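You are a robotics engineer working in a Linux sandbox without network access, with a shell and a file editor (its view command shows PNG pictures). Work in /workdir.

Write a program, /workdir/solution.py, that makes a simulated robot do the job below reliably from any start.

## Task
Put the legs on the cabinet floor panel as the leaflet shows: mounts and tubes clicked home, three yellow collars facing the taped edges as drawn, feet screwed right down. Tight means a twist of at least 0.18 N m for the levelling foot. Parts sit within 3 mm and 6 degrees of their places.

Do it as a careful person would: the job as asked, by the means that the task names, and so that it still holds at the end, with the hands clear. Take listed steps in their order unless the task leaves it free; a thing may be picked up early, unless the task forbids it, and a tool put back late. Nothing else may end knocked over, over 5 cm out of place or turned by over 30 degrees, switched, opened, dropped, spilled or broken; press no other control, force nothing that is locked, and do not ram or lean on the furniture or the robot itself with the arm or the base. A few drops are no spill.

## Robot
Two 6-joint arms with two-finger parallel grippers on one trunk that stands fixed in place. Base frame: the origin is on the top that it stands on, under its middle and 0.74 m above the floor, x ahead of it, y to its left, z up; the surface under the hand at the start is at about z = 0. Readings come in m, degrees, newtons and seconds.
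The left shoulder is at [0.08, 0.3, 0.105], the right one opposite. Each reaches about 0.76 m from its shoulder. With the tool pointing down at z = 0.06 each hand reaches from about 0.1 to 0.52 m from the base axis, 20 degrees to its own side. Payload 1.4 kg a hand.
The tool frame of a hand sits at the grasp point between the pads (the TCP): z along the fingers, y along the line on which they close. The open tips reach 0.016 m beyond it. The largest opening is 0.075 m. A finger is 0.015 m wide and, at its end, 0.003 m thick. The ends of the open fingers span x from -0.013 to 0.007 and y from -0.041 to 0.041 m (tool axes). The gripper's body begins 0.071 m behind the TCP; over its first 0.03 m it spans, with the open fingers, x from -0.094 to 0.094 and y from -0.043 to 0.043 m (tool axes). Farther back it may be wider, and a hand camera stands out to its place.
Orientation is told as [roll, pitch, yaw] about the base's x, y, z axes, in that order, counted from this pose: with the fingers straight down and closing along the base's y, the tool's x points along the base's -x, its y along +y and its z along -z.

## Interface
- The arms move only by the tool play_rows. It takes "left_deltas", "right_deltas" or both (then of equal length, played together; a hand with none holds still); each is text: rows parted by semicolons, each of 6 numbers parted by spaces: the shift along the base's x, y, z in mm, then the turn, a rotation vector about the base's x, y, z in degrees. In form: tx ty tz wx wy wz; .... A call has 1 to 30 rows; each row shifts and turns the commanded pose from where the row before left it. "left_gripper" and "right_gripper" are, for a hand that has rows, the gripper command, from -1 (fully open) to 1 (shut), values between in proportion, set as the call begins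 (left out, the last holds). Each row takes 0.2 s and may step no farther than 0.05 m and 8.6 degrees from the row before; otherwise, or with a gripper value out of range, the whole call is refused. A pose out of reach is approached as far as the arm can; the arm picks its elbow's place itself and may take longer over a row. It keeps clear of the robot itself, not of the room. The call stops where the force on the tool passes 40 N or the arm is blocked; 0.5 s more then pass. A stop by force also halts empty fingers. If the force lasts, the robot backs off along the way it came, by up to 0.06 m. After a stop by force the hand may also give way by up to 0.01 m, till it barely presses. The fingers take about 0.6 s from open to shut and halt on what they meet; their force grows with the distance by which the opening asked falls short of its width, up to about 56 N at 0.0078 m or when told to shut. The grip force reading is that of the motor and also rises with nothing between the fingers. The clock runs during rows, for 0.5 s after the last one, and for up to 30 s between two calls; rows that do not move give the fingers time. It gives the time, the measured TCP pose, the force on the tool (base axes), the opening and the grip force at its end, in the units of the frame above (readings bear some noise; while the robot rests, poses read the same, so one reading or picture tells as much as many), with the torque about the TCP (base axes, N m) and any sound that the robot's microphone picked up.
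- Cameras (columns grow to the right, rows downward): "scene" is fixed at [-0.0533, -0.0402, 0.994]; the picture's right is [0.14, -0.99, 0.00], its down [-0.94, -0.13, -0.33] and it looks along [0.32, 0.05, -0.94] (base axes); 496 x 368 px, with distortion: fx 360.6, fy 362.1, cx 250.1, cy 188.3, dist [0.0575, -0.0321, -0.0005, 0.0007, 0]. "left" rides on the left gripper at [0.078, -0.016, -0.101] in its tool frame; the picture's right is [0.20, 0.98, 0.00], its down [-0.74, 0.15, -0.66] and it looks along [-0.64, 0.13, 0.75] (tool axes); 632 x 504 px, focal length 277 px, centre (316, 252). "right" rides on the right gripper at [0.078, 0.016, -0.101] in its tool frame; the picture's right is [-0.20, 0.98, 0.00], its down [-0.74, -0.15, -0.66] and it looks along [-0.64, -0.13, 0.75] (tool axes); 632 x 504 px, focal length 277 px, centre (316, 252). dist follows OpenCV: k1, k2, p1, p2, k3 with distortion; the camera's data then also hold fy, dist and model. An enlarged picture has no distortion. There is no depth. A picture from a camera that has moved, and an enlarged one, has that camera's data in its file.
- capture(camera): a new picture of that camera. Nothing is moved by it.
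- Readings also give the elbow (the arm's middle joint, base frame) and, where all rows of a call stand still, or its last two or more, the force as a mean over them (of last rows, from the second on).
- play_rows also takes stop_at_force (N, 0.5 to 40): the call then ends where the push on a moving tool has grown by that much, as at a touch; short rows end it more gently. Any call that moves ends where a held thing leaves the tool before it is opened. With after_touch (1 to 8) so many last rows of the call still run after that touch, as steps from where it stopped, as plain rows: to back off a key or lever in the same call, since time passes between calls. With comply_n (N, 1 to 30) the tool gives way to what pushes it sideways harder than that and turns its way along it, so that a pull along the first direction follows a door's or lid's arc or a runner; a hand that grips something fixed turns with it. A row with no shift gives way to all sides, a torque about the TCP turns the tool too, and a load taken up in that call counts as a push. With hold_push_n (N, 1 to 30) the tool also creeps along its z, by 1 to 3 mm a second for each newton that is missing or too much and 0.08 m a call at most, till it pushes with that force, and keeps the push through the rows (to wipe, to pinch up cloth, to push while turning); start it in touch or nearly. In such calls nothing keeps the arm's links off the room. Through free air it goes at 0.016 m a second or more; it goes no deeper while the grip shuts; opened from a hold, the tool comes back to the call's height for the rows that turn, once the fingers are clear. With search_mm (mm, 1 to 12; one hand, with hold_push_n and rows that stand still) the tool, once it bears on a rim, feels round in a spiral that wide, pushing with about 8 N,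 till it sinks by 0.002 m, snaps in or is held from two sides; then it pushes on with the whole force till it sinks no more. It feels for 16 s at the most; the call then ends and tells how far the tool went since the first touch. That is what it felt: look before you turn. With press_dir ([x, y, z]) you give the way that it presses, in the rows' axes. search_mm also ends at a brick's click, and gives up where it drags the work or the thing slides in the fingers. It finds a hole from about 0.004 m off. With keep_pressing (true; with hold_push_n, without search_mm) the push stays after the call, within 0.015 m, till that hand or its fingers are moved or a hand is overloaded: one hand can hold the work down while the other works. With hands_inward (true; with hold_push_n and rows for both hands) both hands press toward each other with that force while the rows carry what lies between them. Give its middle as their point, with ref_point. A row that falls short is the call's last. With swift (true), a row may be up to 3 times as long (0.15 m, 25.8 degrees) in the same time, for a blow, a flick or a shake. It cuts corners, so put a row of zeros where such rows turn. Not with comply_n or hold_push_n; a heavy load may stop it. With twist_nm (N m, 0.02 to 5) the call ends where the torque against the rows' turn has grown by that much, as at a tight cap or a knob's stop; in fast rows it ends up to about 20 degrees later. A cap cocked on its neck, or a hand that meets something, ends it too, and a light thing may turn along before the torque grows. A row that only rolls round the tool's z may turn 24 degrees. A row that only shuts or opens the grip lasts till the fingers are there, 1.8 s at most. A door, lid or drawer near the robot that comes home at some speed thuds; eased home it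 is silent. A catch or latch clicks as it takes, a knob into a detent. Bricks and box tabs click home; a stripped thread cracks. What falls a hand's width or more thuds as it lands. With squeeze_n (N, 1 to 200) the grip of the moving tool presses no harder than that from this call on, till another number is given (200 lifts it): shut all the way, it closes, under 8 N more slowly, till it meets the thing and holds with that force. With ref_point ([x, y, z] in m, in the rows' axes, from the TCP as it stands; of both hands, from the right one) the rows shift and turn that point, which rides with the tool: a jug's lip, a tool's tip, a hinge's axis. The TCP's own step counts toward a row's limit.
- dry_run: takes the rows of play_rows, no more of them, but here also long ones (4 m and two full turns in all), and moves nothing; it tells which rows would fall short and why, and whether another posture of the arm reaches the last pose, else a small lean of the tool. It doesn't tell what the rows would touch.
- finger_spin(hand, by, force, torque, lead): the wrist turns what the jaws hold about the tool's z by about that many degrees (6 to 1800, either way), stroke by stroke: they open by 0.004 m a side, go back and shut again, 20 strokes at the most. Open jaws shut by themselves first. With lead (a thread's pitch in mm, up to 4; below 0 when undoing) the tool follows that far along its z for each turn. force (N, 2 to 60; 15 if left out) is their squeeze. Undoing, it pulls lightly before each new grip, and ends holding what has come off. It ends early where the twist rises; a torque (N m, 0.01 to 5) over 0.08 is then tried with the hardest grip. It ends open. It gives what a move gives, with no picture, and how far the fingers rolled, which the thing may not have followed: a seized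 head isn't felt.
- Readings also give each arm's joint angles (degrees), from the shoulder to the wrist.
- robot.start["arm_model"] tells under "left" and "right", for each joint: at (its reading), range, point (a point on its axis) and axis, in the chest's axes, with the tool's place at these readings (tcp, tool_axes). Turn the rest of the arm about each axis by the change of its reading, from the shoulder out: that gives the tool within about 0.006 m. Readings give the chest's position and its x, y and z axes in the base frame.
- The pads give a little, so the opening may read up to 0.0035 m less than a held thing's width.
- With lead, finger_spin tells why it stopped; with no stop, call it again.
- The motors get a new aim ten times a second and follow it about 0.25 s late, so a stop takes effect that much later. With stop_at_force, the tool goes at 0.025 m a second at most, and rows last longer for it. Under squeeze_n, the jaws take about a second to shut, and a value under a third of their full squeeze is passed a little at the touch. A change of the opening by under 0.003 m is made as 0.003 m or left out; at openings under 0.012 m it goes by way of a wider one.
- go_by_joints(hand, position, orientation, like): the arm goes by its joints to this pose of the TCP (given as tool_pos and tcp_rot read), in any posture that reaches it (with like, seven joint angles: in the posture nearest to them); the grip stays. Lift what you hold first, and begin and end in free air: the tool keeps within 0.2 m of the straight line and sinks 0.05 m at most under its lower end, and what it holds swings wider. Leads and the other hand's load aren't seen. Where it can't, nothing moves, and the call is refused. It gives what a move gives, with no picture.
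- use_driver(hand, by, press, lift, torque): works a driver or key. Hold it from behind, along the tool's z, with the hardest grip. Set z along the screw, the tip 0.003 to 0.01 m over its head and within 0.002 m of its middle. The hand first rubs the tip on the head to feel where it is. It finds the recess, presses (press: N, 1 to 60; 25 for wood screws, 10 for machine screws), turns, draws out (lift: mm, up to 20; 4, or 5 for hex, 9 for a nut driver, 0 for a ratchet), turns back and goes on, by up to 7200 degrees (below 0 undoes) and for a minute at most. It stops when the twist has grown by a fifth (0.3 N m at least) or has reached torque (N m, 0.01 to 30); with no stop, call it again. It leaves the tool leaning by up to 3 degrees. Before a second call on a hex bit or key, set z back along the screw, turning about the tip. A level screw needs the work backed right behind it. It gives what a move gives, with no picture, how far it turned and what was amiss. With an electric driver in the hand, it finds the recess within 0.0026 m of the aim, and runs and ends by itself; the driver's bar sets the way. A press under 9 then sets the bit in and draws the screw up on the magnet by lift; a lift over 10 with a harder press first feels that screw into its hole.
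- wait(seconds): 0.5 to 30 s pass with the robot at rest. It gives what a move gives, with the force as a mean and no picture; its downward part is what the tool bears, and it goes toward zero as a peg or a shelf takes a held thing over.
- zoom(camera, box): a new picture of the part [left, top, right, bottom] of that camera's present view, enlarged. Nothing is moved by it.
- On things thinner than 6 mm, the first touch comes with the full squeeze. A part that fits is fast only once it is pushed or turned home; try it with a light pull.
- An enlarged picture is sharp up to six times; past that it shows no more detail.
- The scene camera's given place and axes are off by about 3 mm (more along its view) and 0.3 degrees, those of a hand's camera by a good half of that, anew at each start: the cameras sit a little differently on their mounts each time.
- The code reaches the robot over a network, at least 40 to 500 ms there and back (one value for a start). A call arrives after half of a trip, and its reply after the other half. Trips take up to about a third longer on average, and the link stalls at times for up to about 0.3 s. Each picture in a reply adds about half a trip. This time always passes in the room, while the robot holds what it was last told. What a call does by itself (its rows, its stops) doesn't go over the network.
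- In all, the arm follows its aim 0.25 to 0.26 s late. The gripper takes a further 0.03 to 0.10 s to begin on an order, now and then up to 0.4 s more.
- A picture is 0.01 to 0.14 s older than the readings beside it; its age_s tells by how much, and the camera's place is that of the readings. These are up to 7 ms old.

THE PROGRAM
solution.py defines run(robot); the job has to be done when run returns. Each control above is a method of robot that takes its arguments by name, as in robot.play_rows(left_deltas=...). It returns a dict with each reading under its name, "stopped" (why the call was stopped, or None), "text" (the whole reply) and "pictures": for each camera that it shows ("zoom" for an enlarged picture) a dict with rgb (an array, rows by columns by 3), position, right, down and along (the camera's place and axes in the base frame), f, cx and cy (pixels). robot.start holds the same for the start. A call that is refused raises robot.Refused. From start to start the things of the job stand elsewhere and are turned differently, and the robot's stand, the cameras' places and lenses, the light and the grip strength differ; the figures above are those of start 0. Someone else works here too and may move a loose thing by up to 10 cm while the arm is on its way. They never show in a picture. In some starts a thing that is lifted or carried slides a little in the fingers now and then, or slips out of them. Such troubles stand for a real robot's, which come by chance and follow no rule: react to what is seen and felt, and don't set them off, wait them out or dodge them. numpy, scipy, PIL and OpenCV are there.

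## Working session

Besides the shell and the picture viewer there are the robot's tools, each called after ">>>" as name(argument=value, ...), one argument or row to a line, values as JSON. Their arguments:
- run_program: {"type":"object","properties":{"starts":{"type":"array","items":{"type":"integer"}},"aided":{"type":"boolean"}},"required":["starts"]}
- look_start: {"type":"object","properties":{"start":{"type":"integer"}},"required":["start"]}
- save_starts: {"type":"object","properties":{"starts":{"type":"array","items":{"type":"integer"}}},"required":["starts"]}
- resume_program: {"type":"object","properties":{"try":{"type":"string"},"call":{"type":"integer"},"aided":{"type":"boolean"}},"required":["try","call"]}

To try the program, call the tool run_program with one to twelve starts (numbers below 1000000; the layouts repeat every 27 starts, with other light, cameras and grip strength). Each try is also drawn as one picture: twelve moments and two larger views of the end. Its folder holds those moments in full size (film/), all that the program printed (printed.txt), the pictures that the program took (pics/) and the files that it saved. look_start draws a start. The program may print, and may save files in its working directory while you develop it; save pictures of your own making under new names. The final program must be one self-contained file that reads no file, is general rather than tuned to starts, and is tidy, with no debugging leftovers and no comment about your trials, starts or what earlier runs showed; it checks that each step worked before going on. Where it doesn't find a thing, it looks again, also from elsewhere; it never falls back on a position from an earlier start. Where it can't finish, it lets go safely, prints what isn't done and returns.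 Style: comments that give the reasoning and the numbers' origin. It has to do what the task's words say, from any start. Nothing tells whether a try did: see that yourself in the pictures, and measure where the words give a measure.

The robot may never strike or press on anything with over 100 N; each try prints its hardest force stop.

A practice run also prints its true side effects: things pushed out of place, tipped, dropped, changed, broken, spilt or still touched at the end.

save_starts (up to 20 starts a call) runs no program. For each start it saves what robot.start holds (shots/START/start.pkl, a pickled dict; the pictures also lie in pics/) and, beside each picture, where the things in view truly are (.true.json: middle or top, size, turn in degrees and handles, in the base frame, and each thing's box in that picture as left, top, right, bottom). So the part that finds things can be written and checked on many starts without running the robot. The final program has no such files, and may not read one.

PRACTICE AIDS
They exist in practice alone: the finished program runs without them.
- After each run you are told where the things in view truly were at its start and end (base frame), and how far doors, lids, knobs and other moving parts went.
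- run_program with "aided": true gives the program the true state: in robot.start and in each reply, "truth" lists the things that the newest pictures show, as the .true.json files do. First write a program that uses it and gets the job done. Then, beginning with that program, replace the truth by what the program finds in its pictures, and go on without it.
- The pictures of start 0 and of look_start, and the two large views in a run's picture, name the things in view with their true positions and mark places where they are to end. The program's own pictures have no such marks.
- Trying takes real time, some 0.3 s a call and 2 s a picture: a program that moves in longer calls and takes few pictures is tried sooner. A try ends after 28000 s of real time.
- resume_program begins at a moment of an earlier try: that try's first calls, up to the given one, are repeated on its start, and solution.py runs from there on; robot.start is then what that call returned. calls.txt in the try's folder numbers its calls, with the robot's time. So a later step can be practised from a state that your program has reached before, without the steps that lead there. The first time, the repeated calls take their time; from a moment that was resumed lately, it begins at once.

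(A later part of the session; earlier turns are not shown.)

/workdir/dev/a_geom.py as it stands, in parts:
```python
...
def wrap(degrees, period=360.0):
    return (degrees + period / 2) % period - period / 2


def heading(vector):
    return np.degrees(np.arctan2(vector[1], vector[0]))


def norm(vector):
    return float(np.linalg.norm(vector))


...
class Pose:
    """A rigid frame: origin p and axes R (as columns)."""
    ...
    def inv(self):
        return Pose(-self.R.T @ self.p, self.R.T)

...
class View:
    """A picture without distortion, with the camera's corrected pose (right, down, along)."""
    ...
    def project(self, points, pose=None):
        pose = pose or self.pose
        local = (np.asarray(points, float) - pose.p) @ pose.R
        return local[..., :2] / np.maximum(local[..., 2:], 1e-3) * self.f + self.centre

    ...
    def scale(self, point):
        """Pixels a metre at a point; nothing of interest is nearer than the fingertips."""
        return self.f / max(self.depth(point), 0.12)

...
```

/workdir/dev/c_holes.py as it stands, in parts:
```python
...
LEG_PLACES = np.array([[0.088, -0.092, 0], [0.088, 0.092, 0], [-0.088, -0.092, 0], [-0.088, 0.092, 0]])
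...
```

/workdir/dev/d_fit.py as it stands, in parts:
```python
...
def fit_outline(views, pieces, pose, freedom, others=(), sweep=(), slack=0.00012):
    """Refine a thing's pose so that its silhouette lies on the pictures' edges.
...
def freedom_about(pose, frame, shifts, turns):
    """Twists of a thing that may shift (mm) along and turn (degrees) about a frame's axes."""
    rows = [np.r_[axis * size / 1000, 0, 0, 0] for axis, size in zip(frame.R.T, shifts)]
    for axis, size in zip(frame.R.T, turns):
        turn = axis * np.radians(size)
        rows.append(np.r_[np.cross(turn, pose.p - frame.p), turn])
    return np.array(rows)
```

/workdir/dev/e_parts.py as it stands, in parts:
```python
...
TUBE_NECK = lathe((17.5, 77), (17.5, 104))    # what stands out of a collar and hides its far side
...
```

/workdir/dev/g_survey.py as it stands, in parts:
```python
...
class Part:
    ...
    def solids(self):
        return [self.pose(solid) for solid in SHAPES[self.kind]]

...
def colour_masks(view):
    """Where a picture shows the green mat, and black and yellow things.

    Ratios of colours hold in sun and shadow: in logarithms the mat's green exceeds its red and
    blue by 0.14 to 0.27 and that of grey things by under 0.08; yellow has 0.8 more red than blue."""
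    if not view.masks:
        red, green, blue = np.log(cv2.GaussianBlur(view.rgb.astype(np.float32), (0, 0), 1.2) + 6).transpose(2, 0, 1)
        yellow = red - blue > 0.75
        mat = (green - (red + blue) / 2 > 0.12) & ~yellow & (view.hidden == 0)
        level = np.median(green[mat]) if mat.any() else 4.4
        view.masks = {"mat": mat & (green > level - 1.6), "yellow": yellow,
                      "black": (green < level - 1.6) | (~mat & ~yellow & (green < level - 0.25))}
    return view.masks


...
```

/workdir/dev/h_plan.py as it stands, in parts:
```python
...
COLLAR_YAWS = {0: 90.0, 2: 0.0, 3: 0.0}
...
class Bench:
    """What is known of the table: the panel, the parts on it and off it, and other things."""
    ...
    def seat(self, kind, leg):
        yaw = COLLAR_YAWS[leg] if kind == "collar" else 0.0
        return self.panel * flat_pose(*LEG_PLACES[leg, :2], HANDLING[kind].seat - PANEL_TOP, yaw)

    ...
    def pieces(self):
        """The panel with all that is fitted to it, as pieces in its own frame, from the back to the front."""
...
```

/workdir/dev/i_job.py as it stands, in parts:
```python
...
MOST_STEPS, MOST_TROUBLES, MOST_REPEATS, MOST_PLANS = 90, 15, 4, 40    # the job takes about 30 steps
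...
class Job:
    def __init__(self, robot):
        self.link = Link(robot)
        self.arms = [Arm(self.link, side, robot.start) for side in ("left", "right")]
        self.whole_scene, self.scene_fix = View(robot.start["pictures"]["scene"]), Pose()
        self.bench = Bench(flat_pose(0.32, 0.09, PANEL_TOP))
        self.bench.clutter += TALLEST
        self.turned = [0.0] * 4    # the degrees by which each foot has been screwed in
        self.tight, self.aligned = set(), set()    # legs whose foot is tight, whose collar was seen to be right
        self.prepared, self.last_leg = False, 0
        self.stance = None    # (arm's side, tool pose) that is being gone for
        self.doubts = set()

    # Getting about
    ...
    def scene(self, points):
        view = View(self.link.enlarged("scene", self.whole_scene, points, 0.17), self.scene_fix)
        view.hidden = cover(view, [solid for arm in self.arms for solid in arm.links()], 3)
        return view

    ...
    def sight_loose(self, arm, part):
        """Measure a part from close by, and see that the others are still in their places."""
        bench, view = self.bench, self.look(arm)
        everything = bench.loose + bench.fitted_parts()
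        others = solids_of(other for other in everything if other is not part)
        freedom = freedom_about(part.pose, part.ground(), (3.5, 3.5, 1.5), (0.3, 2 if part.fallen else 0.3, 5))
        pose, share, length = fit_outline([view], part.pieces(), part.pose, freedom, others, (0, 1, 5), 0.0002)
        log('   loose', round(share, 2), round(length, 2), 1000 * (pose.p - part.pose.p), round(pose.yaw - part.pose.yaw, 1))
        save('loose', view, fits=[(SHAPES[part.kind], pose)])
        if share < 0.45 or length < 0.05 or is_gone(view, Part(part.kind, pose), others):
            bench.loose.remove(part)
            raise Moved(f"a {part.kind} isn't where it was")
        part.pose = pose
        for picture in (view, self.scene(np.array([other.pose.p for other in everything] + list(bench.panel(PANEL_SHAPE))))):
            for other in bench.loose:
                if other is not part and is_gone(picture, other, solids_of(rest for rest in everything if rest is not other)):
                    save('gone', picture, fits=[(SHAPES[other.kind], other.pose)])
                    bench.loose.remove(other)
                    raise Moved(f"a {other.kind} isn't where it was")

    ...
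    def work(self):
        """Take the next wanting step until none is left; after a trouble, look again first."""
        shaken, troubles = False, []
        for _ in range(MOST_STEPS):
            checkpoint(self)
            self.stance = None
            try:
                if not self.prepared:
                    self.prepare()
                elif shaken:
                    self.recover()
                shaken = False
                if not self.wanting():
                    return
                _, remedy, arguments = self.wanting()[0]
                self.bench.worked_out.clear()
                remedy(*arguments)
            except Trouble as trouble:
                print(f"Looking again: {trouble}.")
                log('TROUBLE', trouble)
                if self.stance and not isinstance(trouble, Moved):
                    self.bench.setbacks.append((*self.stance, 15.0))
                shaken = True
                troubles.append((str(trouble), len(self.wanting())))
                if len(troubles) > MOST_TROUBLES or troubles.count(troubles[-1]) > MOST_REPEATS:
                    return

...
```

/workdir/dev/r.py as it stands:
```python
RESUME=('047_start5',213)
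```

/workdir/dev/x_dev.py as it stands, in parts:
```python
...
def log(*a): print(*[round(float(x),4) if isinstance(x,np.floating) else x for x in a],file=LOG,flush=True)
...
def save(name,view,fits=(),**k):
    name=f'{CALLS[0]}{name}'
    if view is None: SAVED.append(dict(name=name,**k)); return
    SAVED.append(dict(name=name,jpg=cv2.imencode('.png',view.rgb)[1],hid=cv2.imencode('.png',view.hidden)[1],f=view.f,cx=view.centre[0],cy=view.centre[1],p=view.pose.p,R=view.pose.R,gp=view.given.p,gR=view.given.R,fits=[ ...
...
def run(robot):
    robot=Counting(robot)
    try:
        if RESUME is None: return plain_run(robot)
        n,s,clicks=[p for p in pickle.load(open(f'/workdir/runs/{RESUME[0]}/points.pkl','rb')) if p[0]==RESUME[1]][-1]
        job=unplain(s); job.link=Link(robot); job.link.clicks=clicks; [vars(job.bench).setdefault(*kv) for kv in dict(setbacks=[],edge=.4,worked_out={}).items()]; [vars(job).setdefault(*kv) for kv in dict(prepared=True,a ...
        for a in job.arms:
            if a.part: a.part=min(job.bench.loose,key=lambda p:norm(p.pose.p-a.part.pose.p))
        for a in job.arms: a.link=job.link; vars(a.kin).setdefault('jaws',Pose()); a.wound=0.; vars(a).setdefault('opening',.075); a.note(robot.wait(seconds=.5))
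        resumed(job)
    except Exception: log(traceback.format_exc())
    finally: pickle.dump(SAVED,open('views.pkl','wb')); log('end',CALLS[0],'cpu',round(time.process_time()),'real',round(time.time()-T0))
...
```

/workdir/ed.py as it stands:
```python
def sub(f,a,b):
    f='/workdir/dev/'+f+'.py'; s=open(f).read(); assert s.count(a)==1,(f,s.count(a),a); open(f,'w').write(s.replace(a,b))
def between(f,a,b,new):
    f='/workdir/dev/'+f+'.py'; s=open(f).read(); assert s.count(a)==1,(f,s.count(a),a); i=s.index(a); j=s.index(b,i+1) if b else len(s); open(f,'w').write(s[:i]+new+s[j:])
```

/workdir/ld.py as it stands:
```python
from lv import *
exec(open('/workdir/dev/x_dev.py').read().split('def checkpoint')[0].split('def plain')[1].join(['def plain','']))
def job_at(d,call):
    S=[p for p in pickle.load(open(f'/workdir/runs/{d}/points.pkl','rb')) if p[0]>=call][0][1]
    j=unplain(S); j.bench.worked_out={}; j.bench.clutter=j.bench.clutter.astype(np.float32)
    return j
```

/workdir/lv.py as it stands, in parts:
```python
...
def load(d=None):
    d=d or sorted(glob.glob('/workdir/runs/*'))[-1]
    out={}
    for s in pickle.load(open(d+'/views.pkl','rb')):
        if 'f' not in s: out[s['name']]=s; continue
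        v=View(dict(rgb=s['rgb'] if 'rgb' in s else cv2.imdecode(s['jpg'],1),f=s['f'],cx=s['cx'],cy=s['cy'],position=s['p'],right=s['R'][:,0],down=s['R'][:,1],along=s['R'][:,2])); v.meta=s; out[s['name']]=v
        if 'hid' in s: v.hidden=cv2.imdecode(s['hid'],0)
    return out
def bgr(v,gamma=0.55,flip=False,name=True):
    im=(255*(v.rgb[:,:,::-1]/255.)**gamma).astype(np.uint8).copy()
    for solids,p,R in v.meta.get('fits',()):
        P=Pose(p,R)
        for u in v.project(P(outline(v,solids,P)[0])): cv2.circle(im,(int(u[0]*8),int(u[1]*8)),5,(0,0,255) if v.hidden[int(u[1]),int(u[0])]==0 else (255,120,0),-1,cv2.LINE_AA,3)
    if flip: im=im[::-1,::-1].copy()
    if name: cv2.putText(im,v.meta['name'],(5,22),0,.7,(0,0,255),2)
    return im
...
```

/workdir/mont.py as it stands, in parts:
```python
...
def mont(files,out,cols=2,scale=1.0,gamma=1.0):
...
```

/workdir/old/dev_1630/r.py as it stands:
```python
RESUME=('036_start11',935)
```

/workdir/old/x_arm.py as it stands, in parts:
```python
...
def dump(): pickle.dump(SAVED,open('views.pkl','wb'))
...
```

```bash
cd /workdir; python3 - <<'E'
from ed import *
sub('g_survey','''    blue by 0.14 to 0.27 and that of grey things by under 0.08; yellow has 0.8 more red than blue."""''','''    blue by 0.14 to 0.27 and that of grey things by under 0.08; yellow has 0.8 more red than blue,
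    and even under glare 0.4 more than the mat has in that camera."""''')
sub('g_survey','''        level = np.median(green[mat]) if mat.any() else 4.4
        view.masks = {"mat": mat & (green > level - 1.6), "yellow": yellow,
''','''        level, tint = (np.median(green[mat]), np.median((red - blue)[mat])) if mat.any() else (4.4, 0.1)
        view.masks = {"mat": mat & (green > level - 1.6) & (red - blue < tint + 0.35), "yellow": yellow,
''')
sub('i_job','''        part.pose = pose
        for picture in (view, self.scene(''','''        part.pose = pose
        if self.repeats > 1:    # surveys have shown twice over what this check took for gone
            return
        for picture in (view, self.scene(''')
sub('i_job','''        self.doubts = set()
''','''        self.repeats = 0      # how often the present step has met with its last trouble
        self.doubts = set()
''')
sub('i_job','''                remedy(*arguments)
''','''                remedy(*arguments)
                self.repeats = 0
''')
sub('i_job','''                if len(troubles) > MOST_TROUBLES or troubles.count(troubles[-1]) > MOST_REPEATS:
''','''                self.repeats = troubles.count(troubles[-1])
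                if len(troubles) > MOST_TROUBLES or self.repeats > MOST_REPEATS:
''')
sub('x_dev',"dict(prepared=True,","dict(repeats=0,prepared=True,")
E
grep -n "MOVE\|TROUBLE\|pop\|collar\|held up" runs/046_start9/log.txt | grep -v survey | sed 's/  */ /g' | cut -c1-150 | sed -n 1,150p
```

```text
7:MOVE mount 3 left 0.2 [329.45 244.81 -0.51] lean 0 t 134.3 plans 0
22:MOVE mount 1 left 0.4 [207.33 307.32 -0.24] lean 8 t 200.1 plans 0
36:MOVE mount 0 right 0.4 [127.29 145.04 -1.47] lean 15 t 174.5 plans 0
56:MOVE mount 2 left 1.7 [305.94 351.47 -0.76] lean 20 t 250.4 plans 0
71:MOVE tube 2 right 0.2 [ 397.13 -245.06 0.35] lean 8 t 306.6 plans 0
87:MOVE tube 3 right 1.0 [ 488.56 -217.67 0.42] lean 25 t 396.9 plans 0
102:MOVE tube 0 right 1.0 [ 469.78 -142.17 -0.98] lean 25 t 442.5 plans 0
117:MOVE tube 1 left 3.3 [ 388.38 -158.35 -1.28] lean 42 t 361.2 plans 0
137:MOVE collar 3 left 0.5 [432.67 239.41 1.16] lean 8 t 532.9 plans 0
140: true 390 plinth collar 3 [ 1.67 3.35 146. -1. ]
143: true 393 plinth collar 3 [ 0.32 -0.43 141. 0. ]
148:MOVE collar 2 left 1.7 [474.85 324.63 0.8 ] lean 20 t 568.5 plans 0
151: true 416 plinth collar 2 [ 3.3 -0.39 176. 0. ]
154: true 423 plinth collar 2 [ -3.67 0.11 140. -1. ]
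155: true 426 plinth collar 2 [ -1.59 1.05 145. 0. ]
159: true 437 plinth collar 2 [-0.6 0.84 96. -1. ]
161:MOVE collar None left 7.2 [491.46 262.57 0.69] lean 7 t 612.2 plans 0
167:MOVE collar None left 6.0 [222.34 219.35 0. ] lean 15 t 663.6 plans 1
172:MOVE collar 0 right 2.9 [367.82 41.11 18. ] lean 35 t 490.5 plans 0
176:TROUBLE stopped in row 7 (right hand): the held thing left the tool; the commanded pose is now the measured one
180:MOVE collar None right 4.9 [372.75 33.47 19.94] lean 15 t 765.1 plans 0
185:MOVE collar 0 left 2.2 [179.14 26.18 0. ] lean 35 t 750.8 plans 0
189: true 569 plinth collar 0 [ 0.05 3.66 179. 90. ]
190: true 572 plinth collar 0 [ 0.17 3.66 162. 89. ]
201:TROUBLE a pose is out of reach
206:MOVE collar 0 left 6.4 [367.76 43.72 19.19] lean 50 t 918.4 plans 0
217: fitted collar 0 0.76 0.18 [ 0.18 -0.15 -0.4 ] -1.0
218: collar 0 -1.0 0.0
221: fitted collar 2 0.8 0.18 [-0.81 0.25 -0.67] 1.2
222: collar 2 1.2 0.0
225: fitted collar 3 0.41 0.18 [ 0.06 -0.21 0.23] 0.3
227: fitted collar 3 0.65 0.18 [ 0.51 -0.16 -0.81] 1.7
228: collar 3 1.7 0.0
230:MOVE foot 3 left 0.3 [ 128.75 -141.22 -0.03] lean 8 t 1020.3 plans 0
321: fitted collar 3 0.55 0.12 [ 0.19 -0.04 0.22] 18.8
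323: fitted collar 3 0.54 0.17 [ 0.61 -0.03 -0.77] 0.0
325: fitted collar 3 0.63 0.18 [ 0.77 -0.62 -2.77] 0.5
326: collar 3 9.6 0.0
387: fitted collar 3 0.83 0.16 [ 0.96 -0.44 -3.26] 0.1
389: fitted collar 3 0.69 0.17 [ 0.59 0.02 -1.52] 0.6
393: true 947 plinth collar 3 [ 1.39 0.02 96. -4. ]
396: fitted collar 3 0.48 0.17 [-0.44 0.02 1.19] 14.8
398: fitted collar 3 0.67 0.18 [ 0.31 -0.32 -0.94] -1.7
399: collar 3 -1.7 0.0
401:MOVE foot 3 left 0.3 [370.34 1.3 18. ] lean 8 t 1476.7 plans 0
492: fitted collar 3 0.57 0.12 [ 0.18 -0.05 0.56] 18.1
494: fitted collar 3 0.56 0.16 [ 0.44 -0.19 -0.79] -3.3
496: fitted collar 3 0.7 0.18 [ 0.93 -0.82 -2.98] -3.9
497: collar 3 -3.3 0.0
499:MOVE foot 2 right 0.6 [ 174.28 -233.76 -0.91] lean 15 t 1013.0 plans 0
594: fitted collar 2 0.79 0.17 [-0.47 0.15 -0.41] -0.5
595: collar 2 -0.5 0.0
597:MOVE foot 1 left 2.0 [ 287.96 -230.23 -1.45] lean 35 t 1715.2 plans 0
603: held up 3 [ 33.05 34.05 -27.91 6.01 -0.92 5.99] [ 1.2 -2.7 1.5] [71. 49.6 43.3 44.5 86.7 4.8] _elbow: [0.0082, -0.293, 0.3591]
607:TROUBLE the left hand is held up 55 mm short
611:MOVE foot 0 right 2.0 [ 305.52 -144.98 -1.26] lean 30 t 2002.5 plans 0
641: true 1360 plinth collar 0 [ 1.02 0.58 96. 88. ]
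643: true 1361 plinth collar 0 [-0.09 0.67 96. 89. ]
644: true 1362 plinth collar 0 [ 0.02 0.67 96. 88. ]
646: true 1363 plinth collar 0 [-0.09 0.67 96. 89. ]
650: true 1368 plinth collar 0 [ 0.02 0.67 96. 88. ]
728: fitted collar 0 0.78 0.18 [ 0.25 -0.08 -0.41] -2.1
730: fitted collar 0 0.74 0.19 [ 0.14 -0.01 -1.39] -2.0
732: fitted collar 0 0.74 0.16 [ 0.69 -0.28 -1.94] -1.1
733: collar 0 -2.0 0.0
736:MOVE foot 1 right 4.3 [ 287.68 -229.98 -0.88] lean 50 t 2295.9 plans 1
850: fitted collar 0 0.74 0.18 [ 0.22 -0.01 -0.47] -1.4
851: collar 0 -1.4 0.0
854: fitted collar 2 0.78 0.17 [-0.3 0.09 -0.13] 0.5
855: collar 2 0.5 0.0
858: fitted collar 3 0.58 0.12 [0.14 0.03 0.88] 18.1
860: fitted collar 3 0.55 0.16 [ 0.42 -0.24 -0.68] -3.7
862: fitted collar 3 0.6 0.2 [ 0.66 -0.78 -2.68] -2.8
863: collar 3 7.6 0.0
924: fitted collar 3 0.73 0.18 [ 0.76 -0.51 -3.31] -3.0
926: fitted collar 3 0.68 0.18 [ 0.44 -0.3 -1.72] -3.3
930: true 1777 plinth collar 3 [ 1.38 -0.1 96. -5. ]
933: fitted collar 3 0.53 0.17 [ 0.31 -0.24 0.23] -4.4
935: fitted collar 3 0.66 0.17 [ 0.61 -0.09 -1.15] -2.0
936: collar 3 -2.0 0.0
938:MOVE foot 3 left 0.4 [367.04 39.84 18. ] lean 15 t 2780.1 plans 0
1025: true 1918 plinth collar 3 [ 1.46 0.78 96. -6. ]
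1029: true 1921 plinth collar 3 [ 1.47 0.9 96. -5. ]
1034: fitted collar 0 0.8 0.19 [ 0.23 -0. -0.41] -1.7
1035: collar 0 -1.7 0.0
1038: fitted collar 2 0.77 0.17 [-0.54 0.15 -0.36] -0.6
1039: collar 2 -0.6 0.0
1042: fitted collar 3 0.52 0.12 [ 0.39 -0. 0.29] 19.2
1044: fitted collar 3 0.57 0.16 [ 0.48 -0.11 -1.03] -5.5
1046: fitted collar 3 0.6 0.17 [ 0.38 -0.14 -1.69] -3.4
1047: collar 3 -4.4 0.0
```

```bash
cd /workdir; python3 - <<'E'
from ld import *
V=load('runs/046_start9'); ims=[]
N=[n for n,v in V.items() if 'fitted' in n and len(v.meta['fits'][0][0])>10]; print(N)
for n in N[:15]:
    v=V[n]; s,p,R=v.meta['fits'][0]; u=v.project(p); r=int(.055*v.scale(p))
    c=cv2.resize(cv2.getRectSubPix(bgr(v,gamma=.8,name=False),(2*r,2*r),(float(u[0]),float(u[1]))),(310,310)); cv2.putText(c,n,(5,22),0,.6,(0,0,255),2); ims.append(c)
mont(ims,'v/a.png',5,1.0)
E
```

```text
['685fitted', '687fitted', '690fitted', '692fitted', '829fitted', '833fitted', '837fitted', '940fitted', '943fitted', '952fitted', '954fitted', '1091fitted', '1095fitted', '1099fitted', '1248fitted', '1483fitted', '1487fitted', '1493fitted', '1649fitted', '1653fitted', '1657fitted', '1661fitted', '1665fitted', '1769fitted', '1773fitted', '1781fitted', '1783fitted', '1928fitted', '1931fitted', '1935fitted', '1939fitted', '1943fitted']
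```

View /workdir/v/a.png

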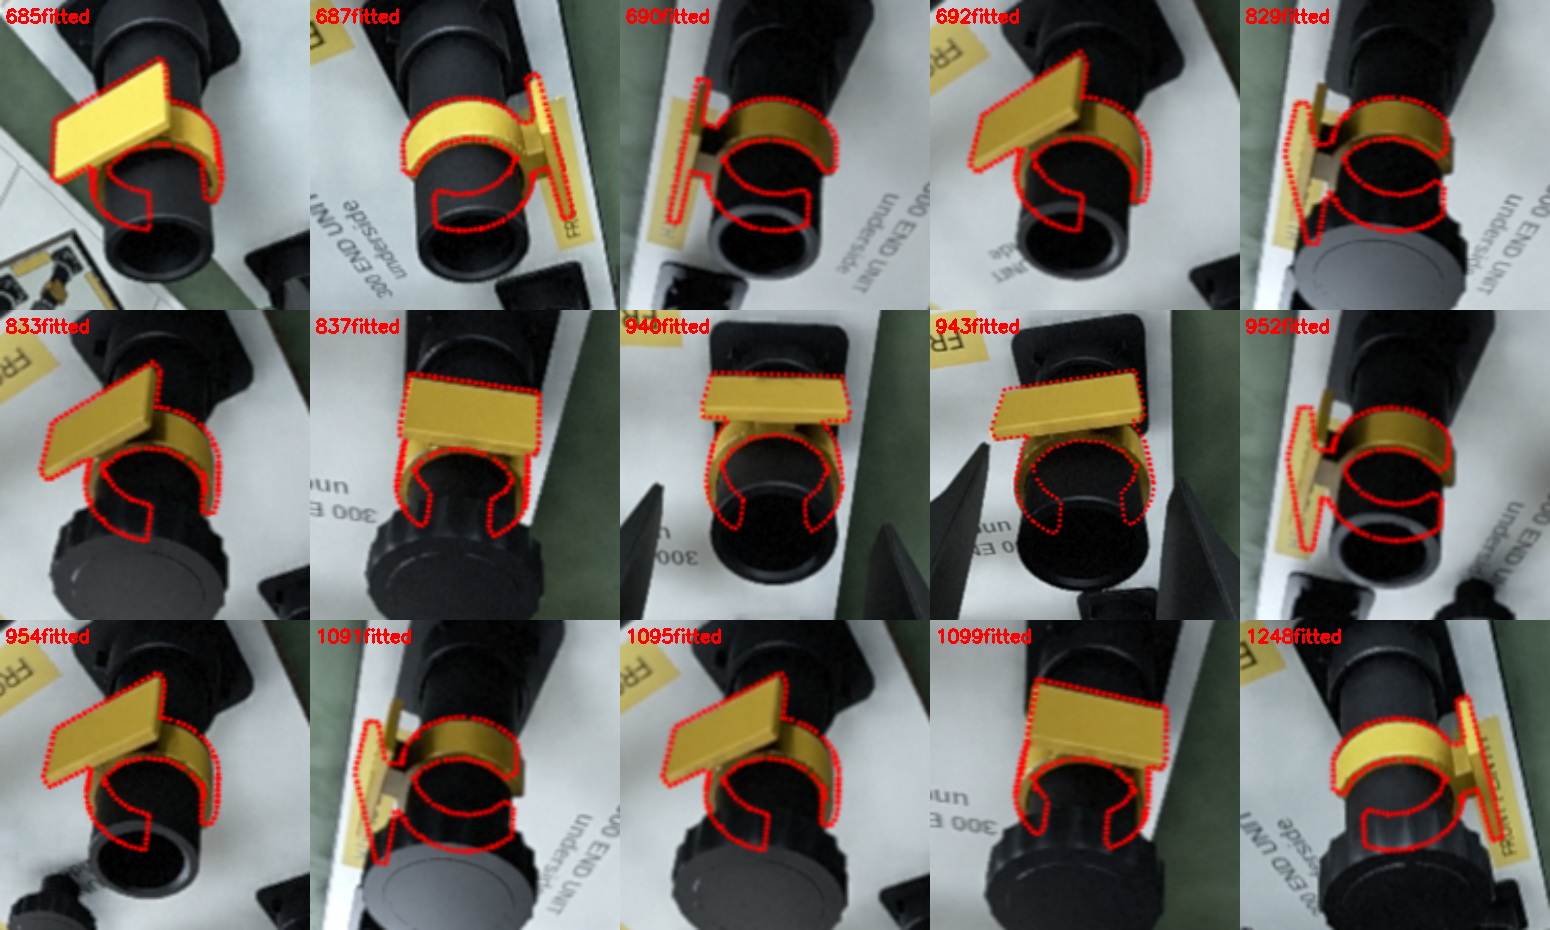

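```bash
cd /workdir; cat > t32.py <<'E'
from ld import *
D=[]
for d in sorted(glob.glob('runs/046_*'))+sorted(glob.glob('runs/04[0-5]_*')):
    try: V=load(d)
    except Exception: continue
    T={}
    for l in open(d+'/log.txt'):
        m=re.match(r'\s+true (\d+) plinth collar (\d) \[(.*)\]',l)
        if m: T.setdefault(int(m[2]),[]).append((int(m[1]),float(m[3].split()[-1])))
    feet=[(int(n.split('f')[0]),v.meta['fits'][0][1]) for n,v in V.items() if 'fitted' in n and len(v.meta['fits'][0][0])==2 and v.meta['fits'][0][1][2]>.09]
    for n,v in V.items():
        if 'fitted' in n and len(v.meta['fits'][0][0])>10:
            c=int(n.split('f')[0]); pv=V.get(f'{c}panel')
            if pv is None: continue
            panel=Pose(*pv.meta['fits'][0][1:]); P=Pose(*v.meta['fits'][0][1:])
            leg=int(np.argmin(np.linalg.norm((panel(LEG_PLACES)-P.p)[:,:2],axis=1)))
            tr=[y for k,y in T.get(leg,[]) if k<=c]
            if not tr: continue
            foot=[(k,p) for k,p in feet if c-25<k<c and norm((p-P.p)[:2])<.01]
            v.meta={}; D.append((d[5:],c,leg,v,panel,bool(foot),tr[-1]-COLLAR_YAWS[leg]))
pickle.dump([(d,c,leg,dict(rgb=v.rgb,f=v.f,cx=v.centre[0],cy=v.centre[1],position=v.pose.p,right=v.pose.R[:,0],down=v.pose.R[:,1],along=v.pose.R[:,2]),v.hidden,p.p,p.R,f,t) for d,c,leg,v,p,f,t in D],open('/tmp/collars.pkl','wb')); print(len(D))
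E
python3 t32.py; cat > t33.py <<'E'
from ld import *
D=pickle.load(open('/tmp/collars.pkl','rb')); R=[]
for d,c,leg,pic,hid,p,Rm,foot,true in D:
    v=View(pic); v.hidden=hid; b=Bench(Pose(p,Rm)); seat=b.seat('collar',leg)
    off=wrap(heading(seat.p-v.pose.p)-seat.yaw)
    others=[b.seat('tube',leg)(TUBE_NECK)]+(Part('foot',b.seat('foot',leg)).solids() if foot else [])
    row=[]
    for sh,sw,sl in (((.5,.5,3),(2,5),.0002),((1,1,1),(0,1,5),.0002),((1,1,3),(0,1,2,5),.0002),((1,1,1),(0,1,5),.0004)):
        pose,share,_=fit_outline([v],Part('collar',seat).pieces(),seat,freedom_about(seat,seat,sh,(.6,.6,7)),others,sw,sl)
        o=seat.inv()*pose; row+=[o.yaw-true,share,1000*o.p[2]]
    R.append([abs(off),foot,leg,true]+row)
R=np.array(R); np.save('/tmp/R.npy',R)
for lo,hi in ((0,12),(12,30),(30,50),(50,65),(65,180)):
    S=R[(R[:,0]>=lo)&(R[:,0]<hi)]
    if len(S): print(lo,hi,len(S),' | '.join(f"rms {np.sqrt(np.mean(np.clip(S[:,k],-5,5)**2)):.1f} max {abs(S[:,k]).max():.1f} sh {S[:,k+1].mean():.2f} min {S[:,k+1].min():.2f} z {S[:,k+2].mean():.1f}" for k in (4,7,10,13)))
E
python3 t33.py
```

```text
161
0 12 16 rms 1.1 max 2.4 sh 0.67 min 0.57 z -2.8 | rms 1.3 max 2.8 sh 0.65 min 0.54 z -1.3 | rms 0.9 max 2.4 sh 0.70 min 0.60 z -3.7 | rms 1.3 max 2.5 sh 0.85 min 0.65 z -1.1
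12 30 29 rms 1.3 max 4.2 sh 0.72 min 0.54 z -1.3 | rms 1.3 max 4.2 sh 0.73 min 0.51 z -0.7 | rms 1.4 max 4.2 sh 0.73 min 0.50 z -1.8 | rms 1.6 max 4.3 sh 0.85 min 0.60 z -0.5
30 50 16 rms 0.8 max 1.7 sh 0.58 min 0.45 z -1.3 | rms 0.7 max 1.5 sh 0.58 min 0.45 z -1.0 | rms 1.2 max 2.7 sh 0.61 min 0.52 z -2.9 | rms 0.9 max 2.0 sh 0.81 min 0.66 z -0.8
50 65 20 rms 1.7 max 3.0 sh 0.73 min 0.53 z -0.9 | rms 1.5 max 3.3 sh 0.74 min 0.61 z -0.6 | rms 1.5 max 3.0 sh 0.76 min 0.62 z -1.5 | rms 1.5 max 3.3 sh 0.88 min 0.79 z -0.5
65 180 80 rms 1.5 max 4.6 sh 0.72 min 0.41 z -0.6 | rms 1.9 max 6.3 sh 0.72 min 0.43 z -0.2 | rms 2.0 max 11.3 sh 0.73 min 0.30 z -0.6 | rms 1.8 max 5.8 sh 0.86 min 0.50 z -0.2
```

```bash
cd /workdir && ls && wc -l dev/*.py && cat bx.sh rs.sh lg.sh lf.sh
```

```text
bx.sh
cv.py
dev
ed.py
ld.py
lf.sh
lg.sh
log.txt
lv.py
mont.py
old
pics
plot.py
pops.sh
pv.py
rs.sh
runs
shots
solution.py
start0
t.py
t10.py
t11.py
t12.py
t13.py
t14.py
t15.py
t16.py
t17.py
t18.py
t19.py
t2.py
t20.py
t21.py
t22.py
t23.py
t24.py
t25.py
t26.py
t27.py
t28.py
t29.py
t3.py
t30.py
t31.py
t32.py
t33.py
t4.py
t5.py
t6.py
t7.py
t8.py
t9.py
v
   132 dev/a_geom.py
   133 dev/b_kin.py
    77 dev/c_holes.py
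   185 dev/d_fit.py
    42 dev/e0.py
    51 dev/e1.py
    17 dev/e10.py
     5 dev/e11.py
    26 dev/e12.py
    27 dev/e13.py
     3 dev/e14.py
    12 dev/e15.py
    37 dev/e2.py
    50 dev/e3.py
    50 dev/e4.py
    61 dev/e5.py
    52 dev/e6.py
    34 dev/e7.py
    12 dev/e8.py
    19 dev/e9.py
    37 dev/e_parts.py
   276 dev/f_arm.py
   299 dev/g_survey.py
   341 dev/h_plan.py
   665 dev/i_job.py
     1 dev/r.py
    68 dev/x_dev.py
  2712 total
cat dev/[a-j]_*.py dev/x_dev.py "$@" > solution.py
echo "RESUME=('$1',$2)" > dev/r.py; shift; shift; sh bx.sh dev/r.py "$@"
d=$(ls -d runs/* | tail -1); [ -n "$1" ] && d=$(ls -d runs/$1* | tail -1)
grep -v settle $d/log.txt | sed 's/az.lean.roll//; s/  */ /g' | cut -c1-${2:-170}
sh lg.sh $1 900 | grep -v "rival\|true\|^@" | sed -E "s/\('[a-z]', -?[0-9]+, -?[0-9]+, -?[0-9]+\),? ?//g" | cut -c1-${2:-200}
```

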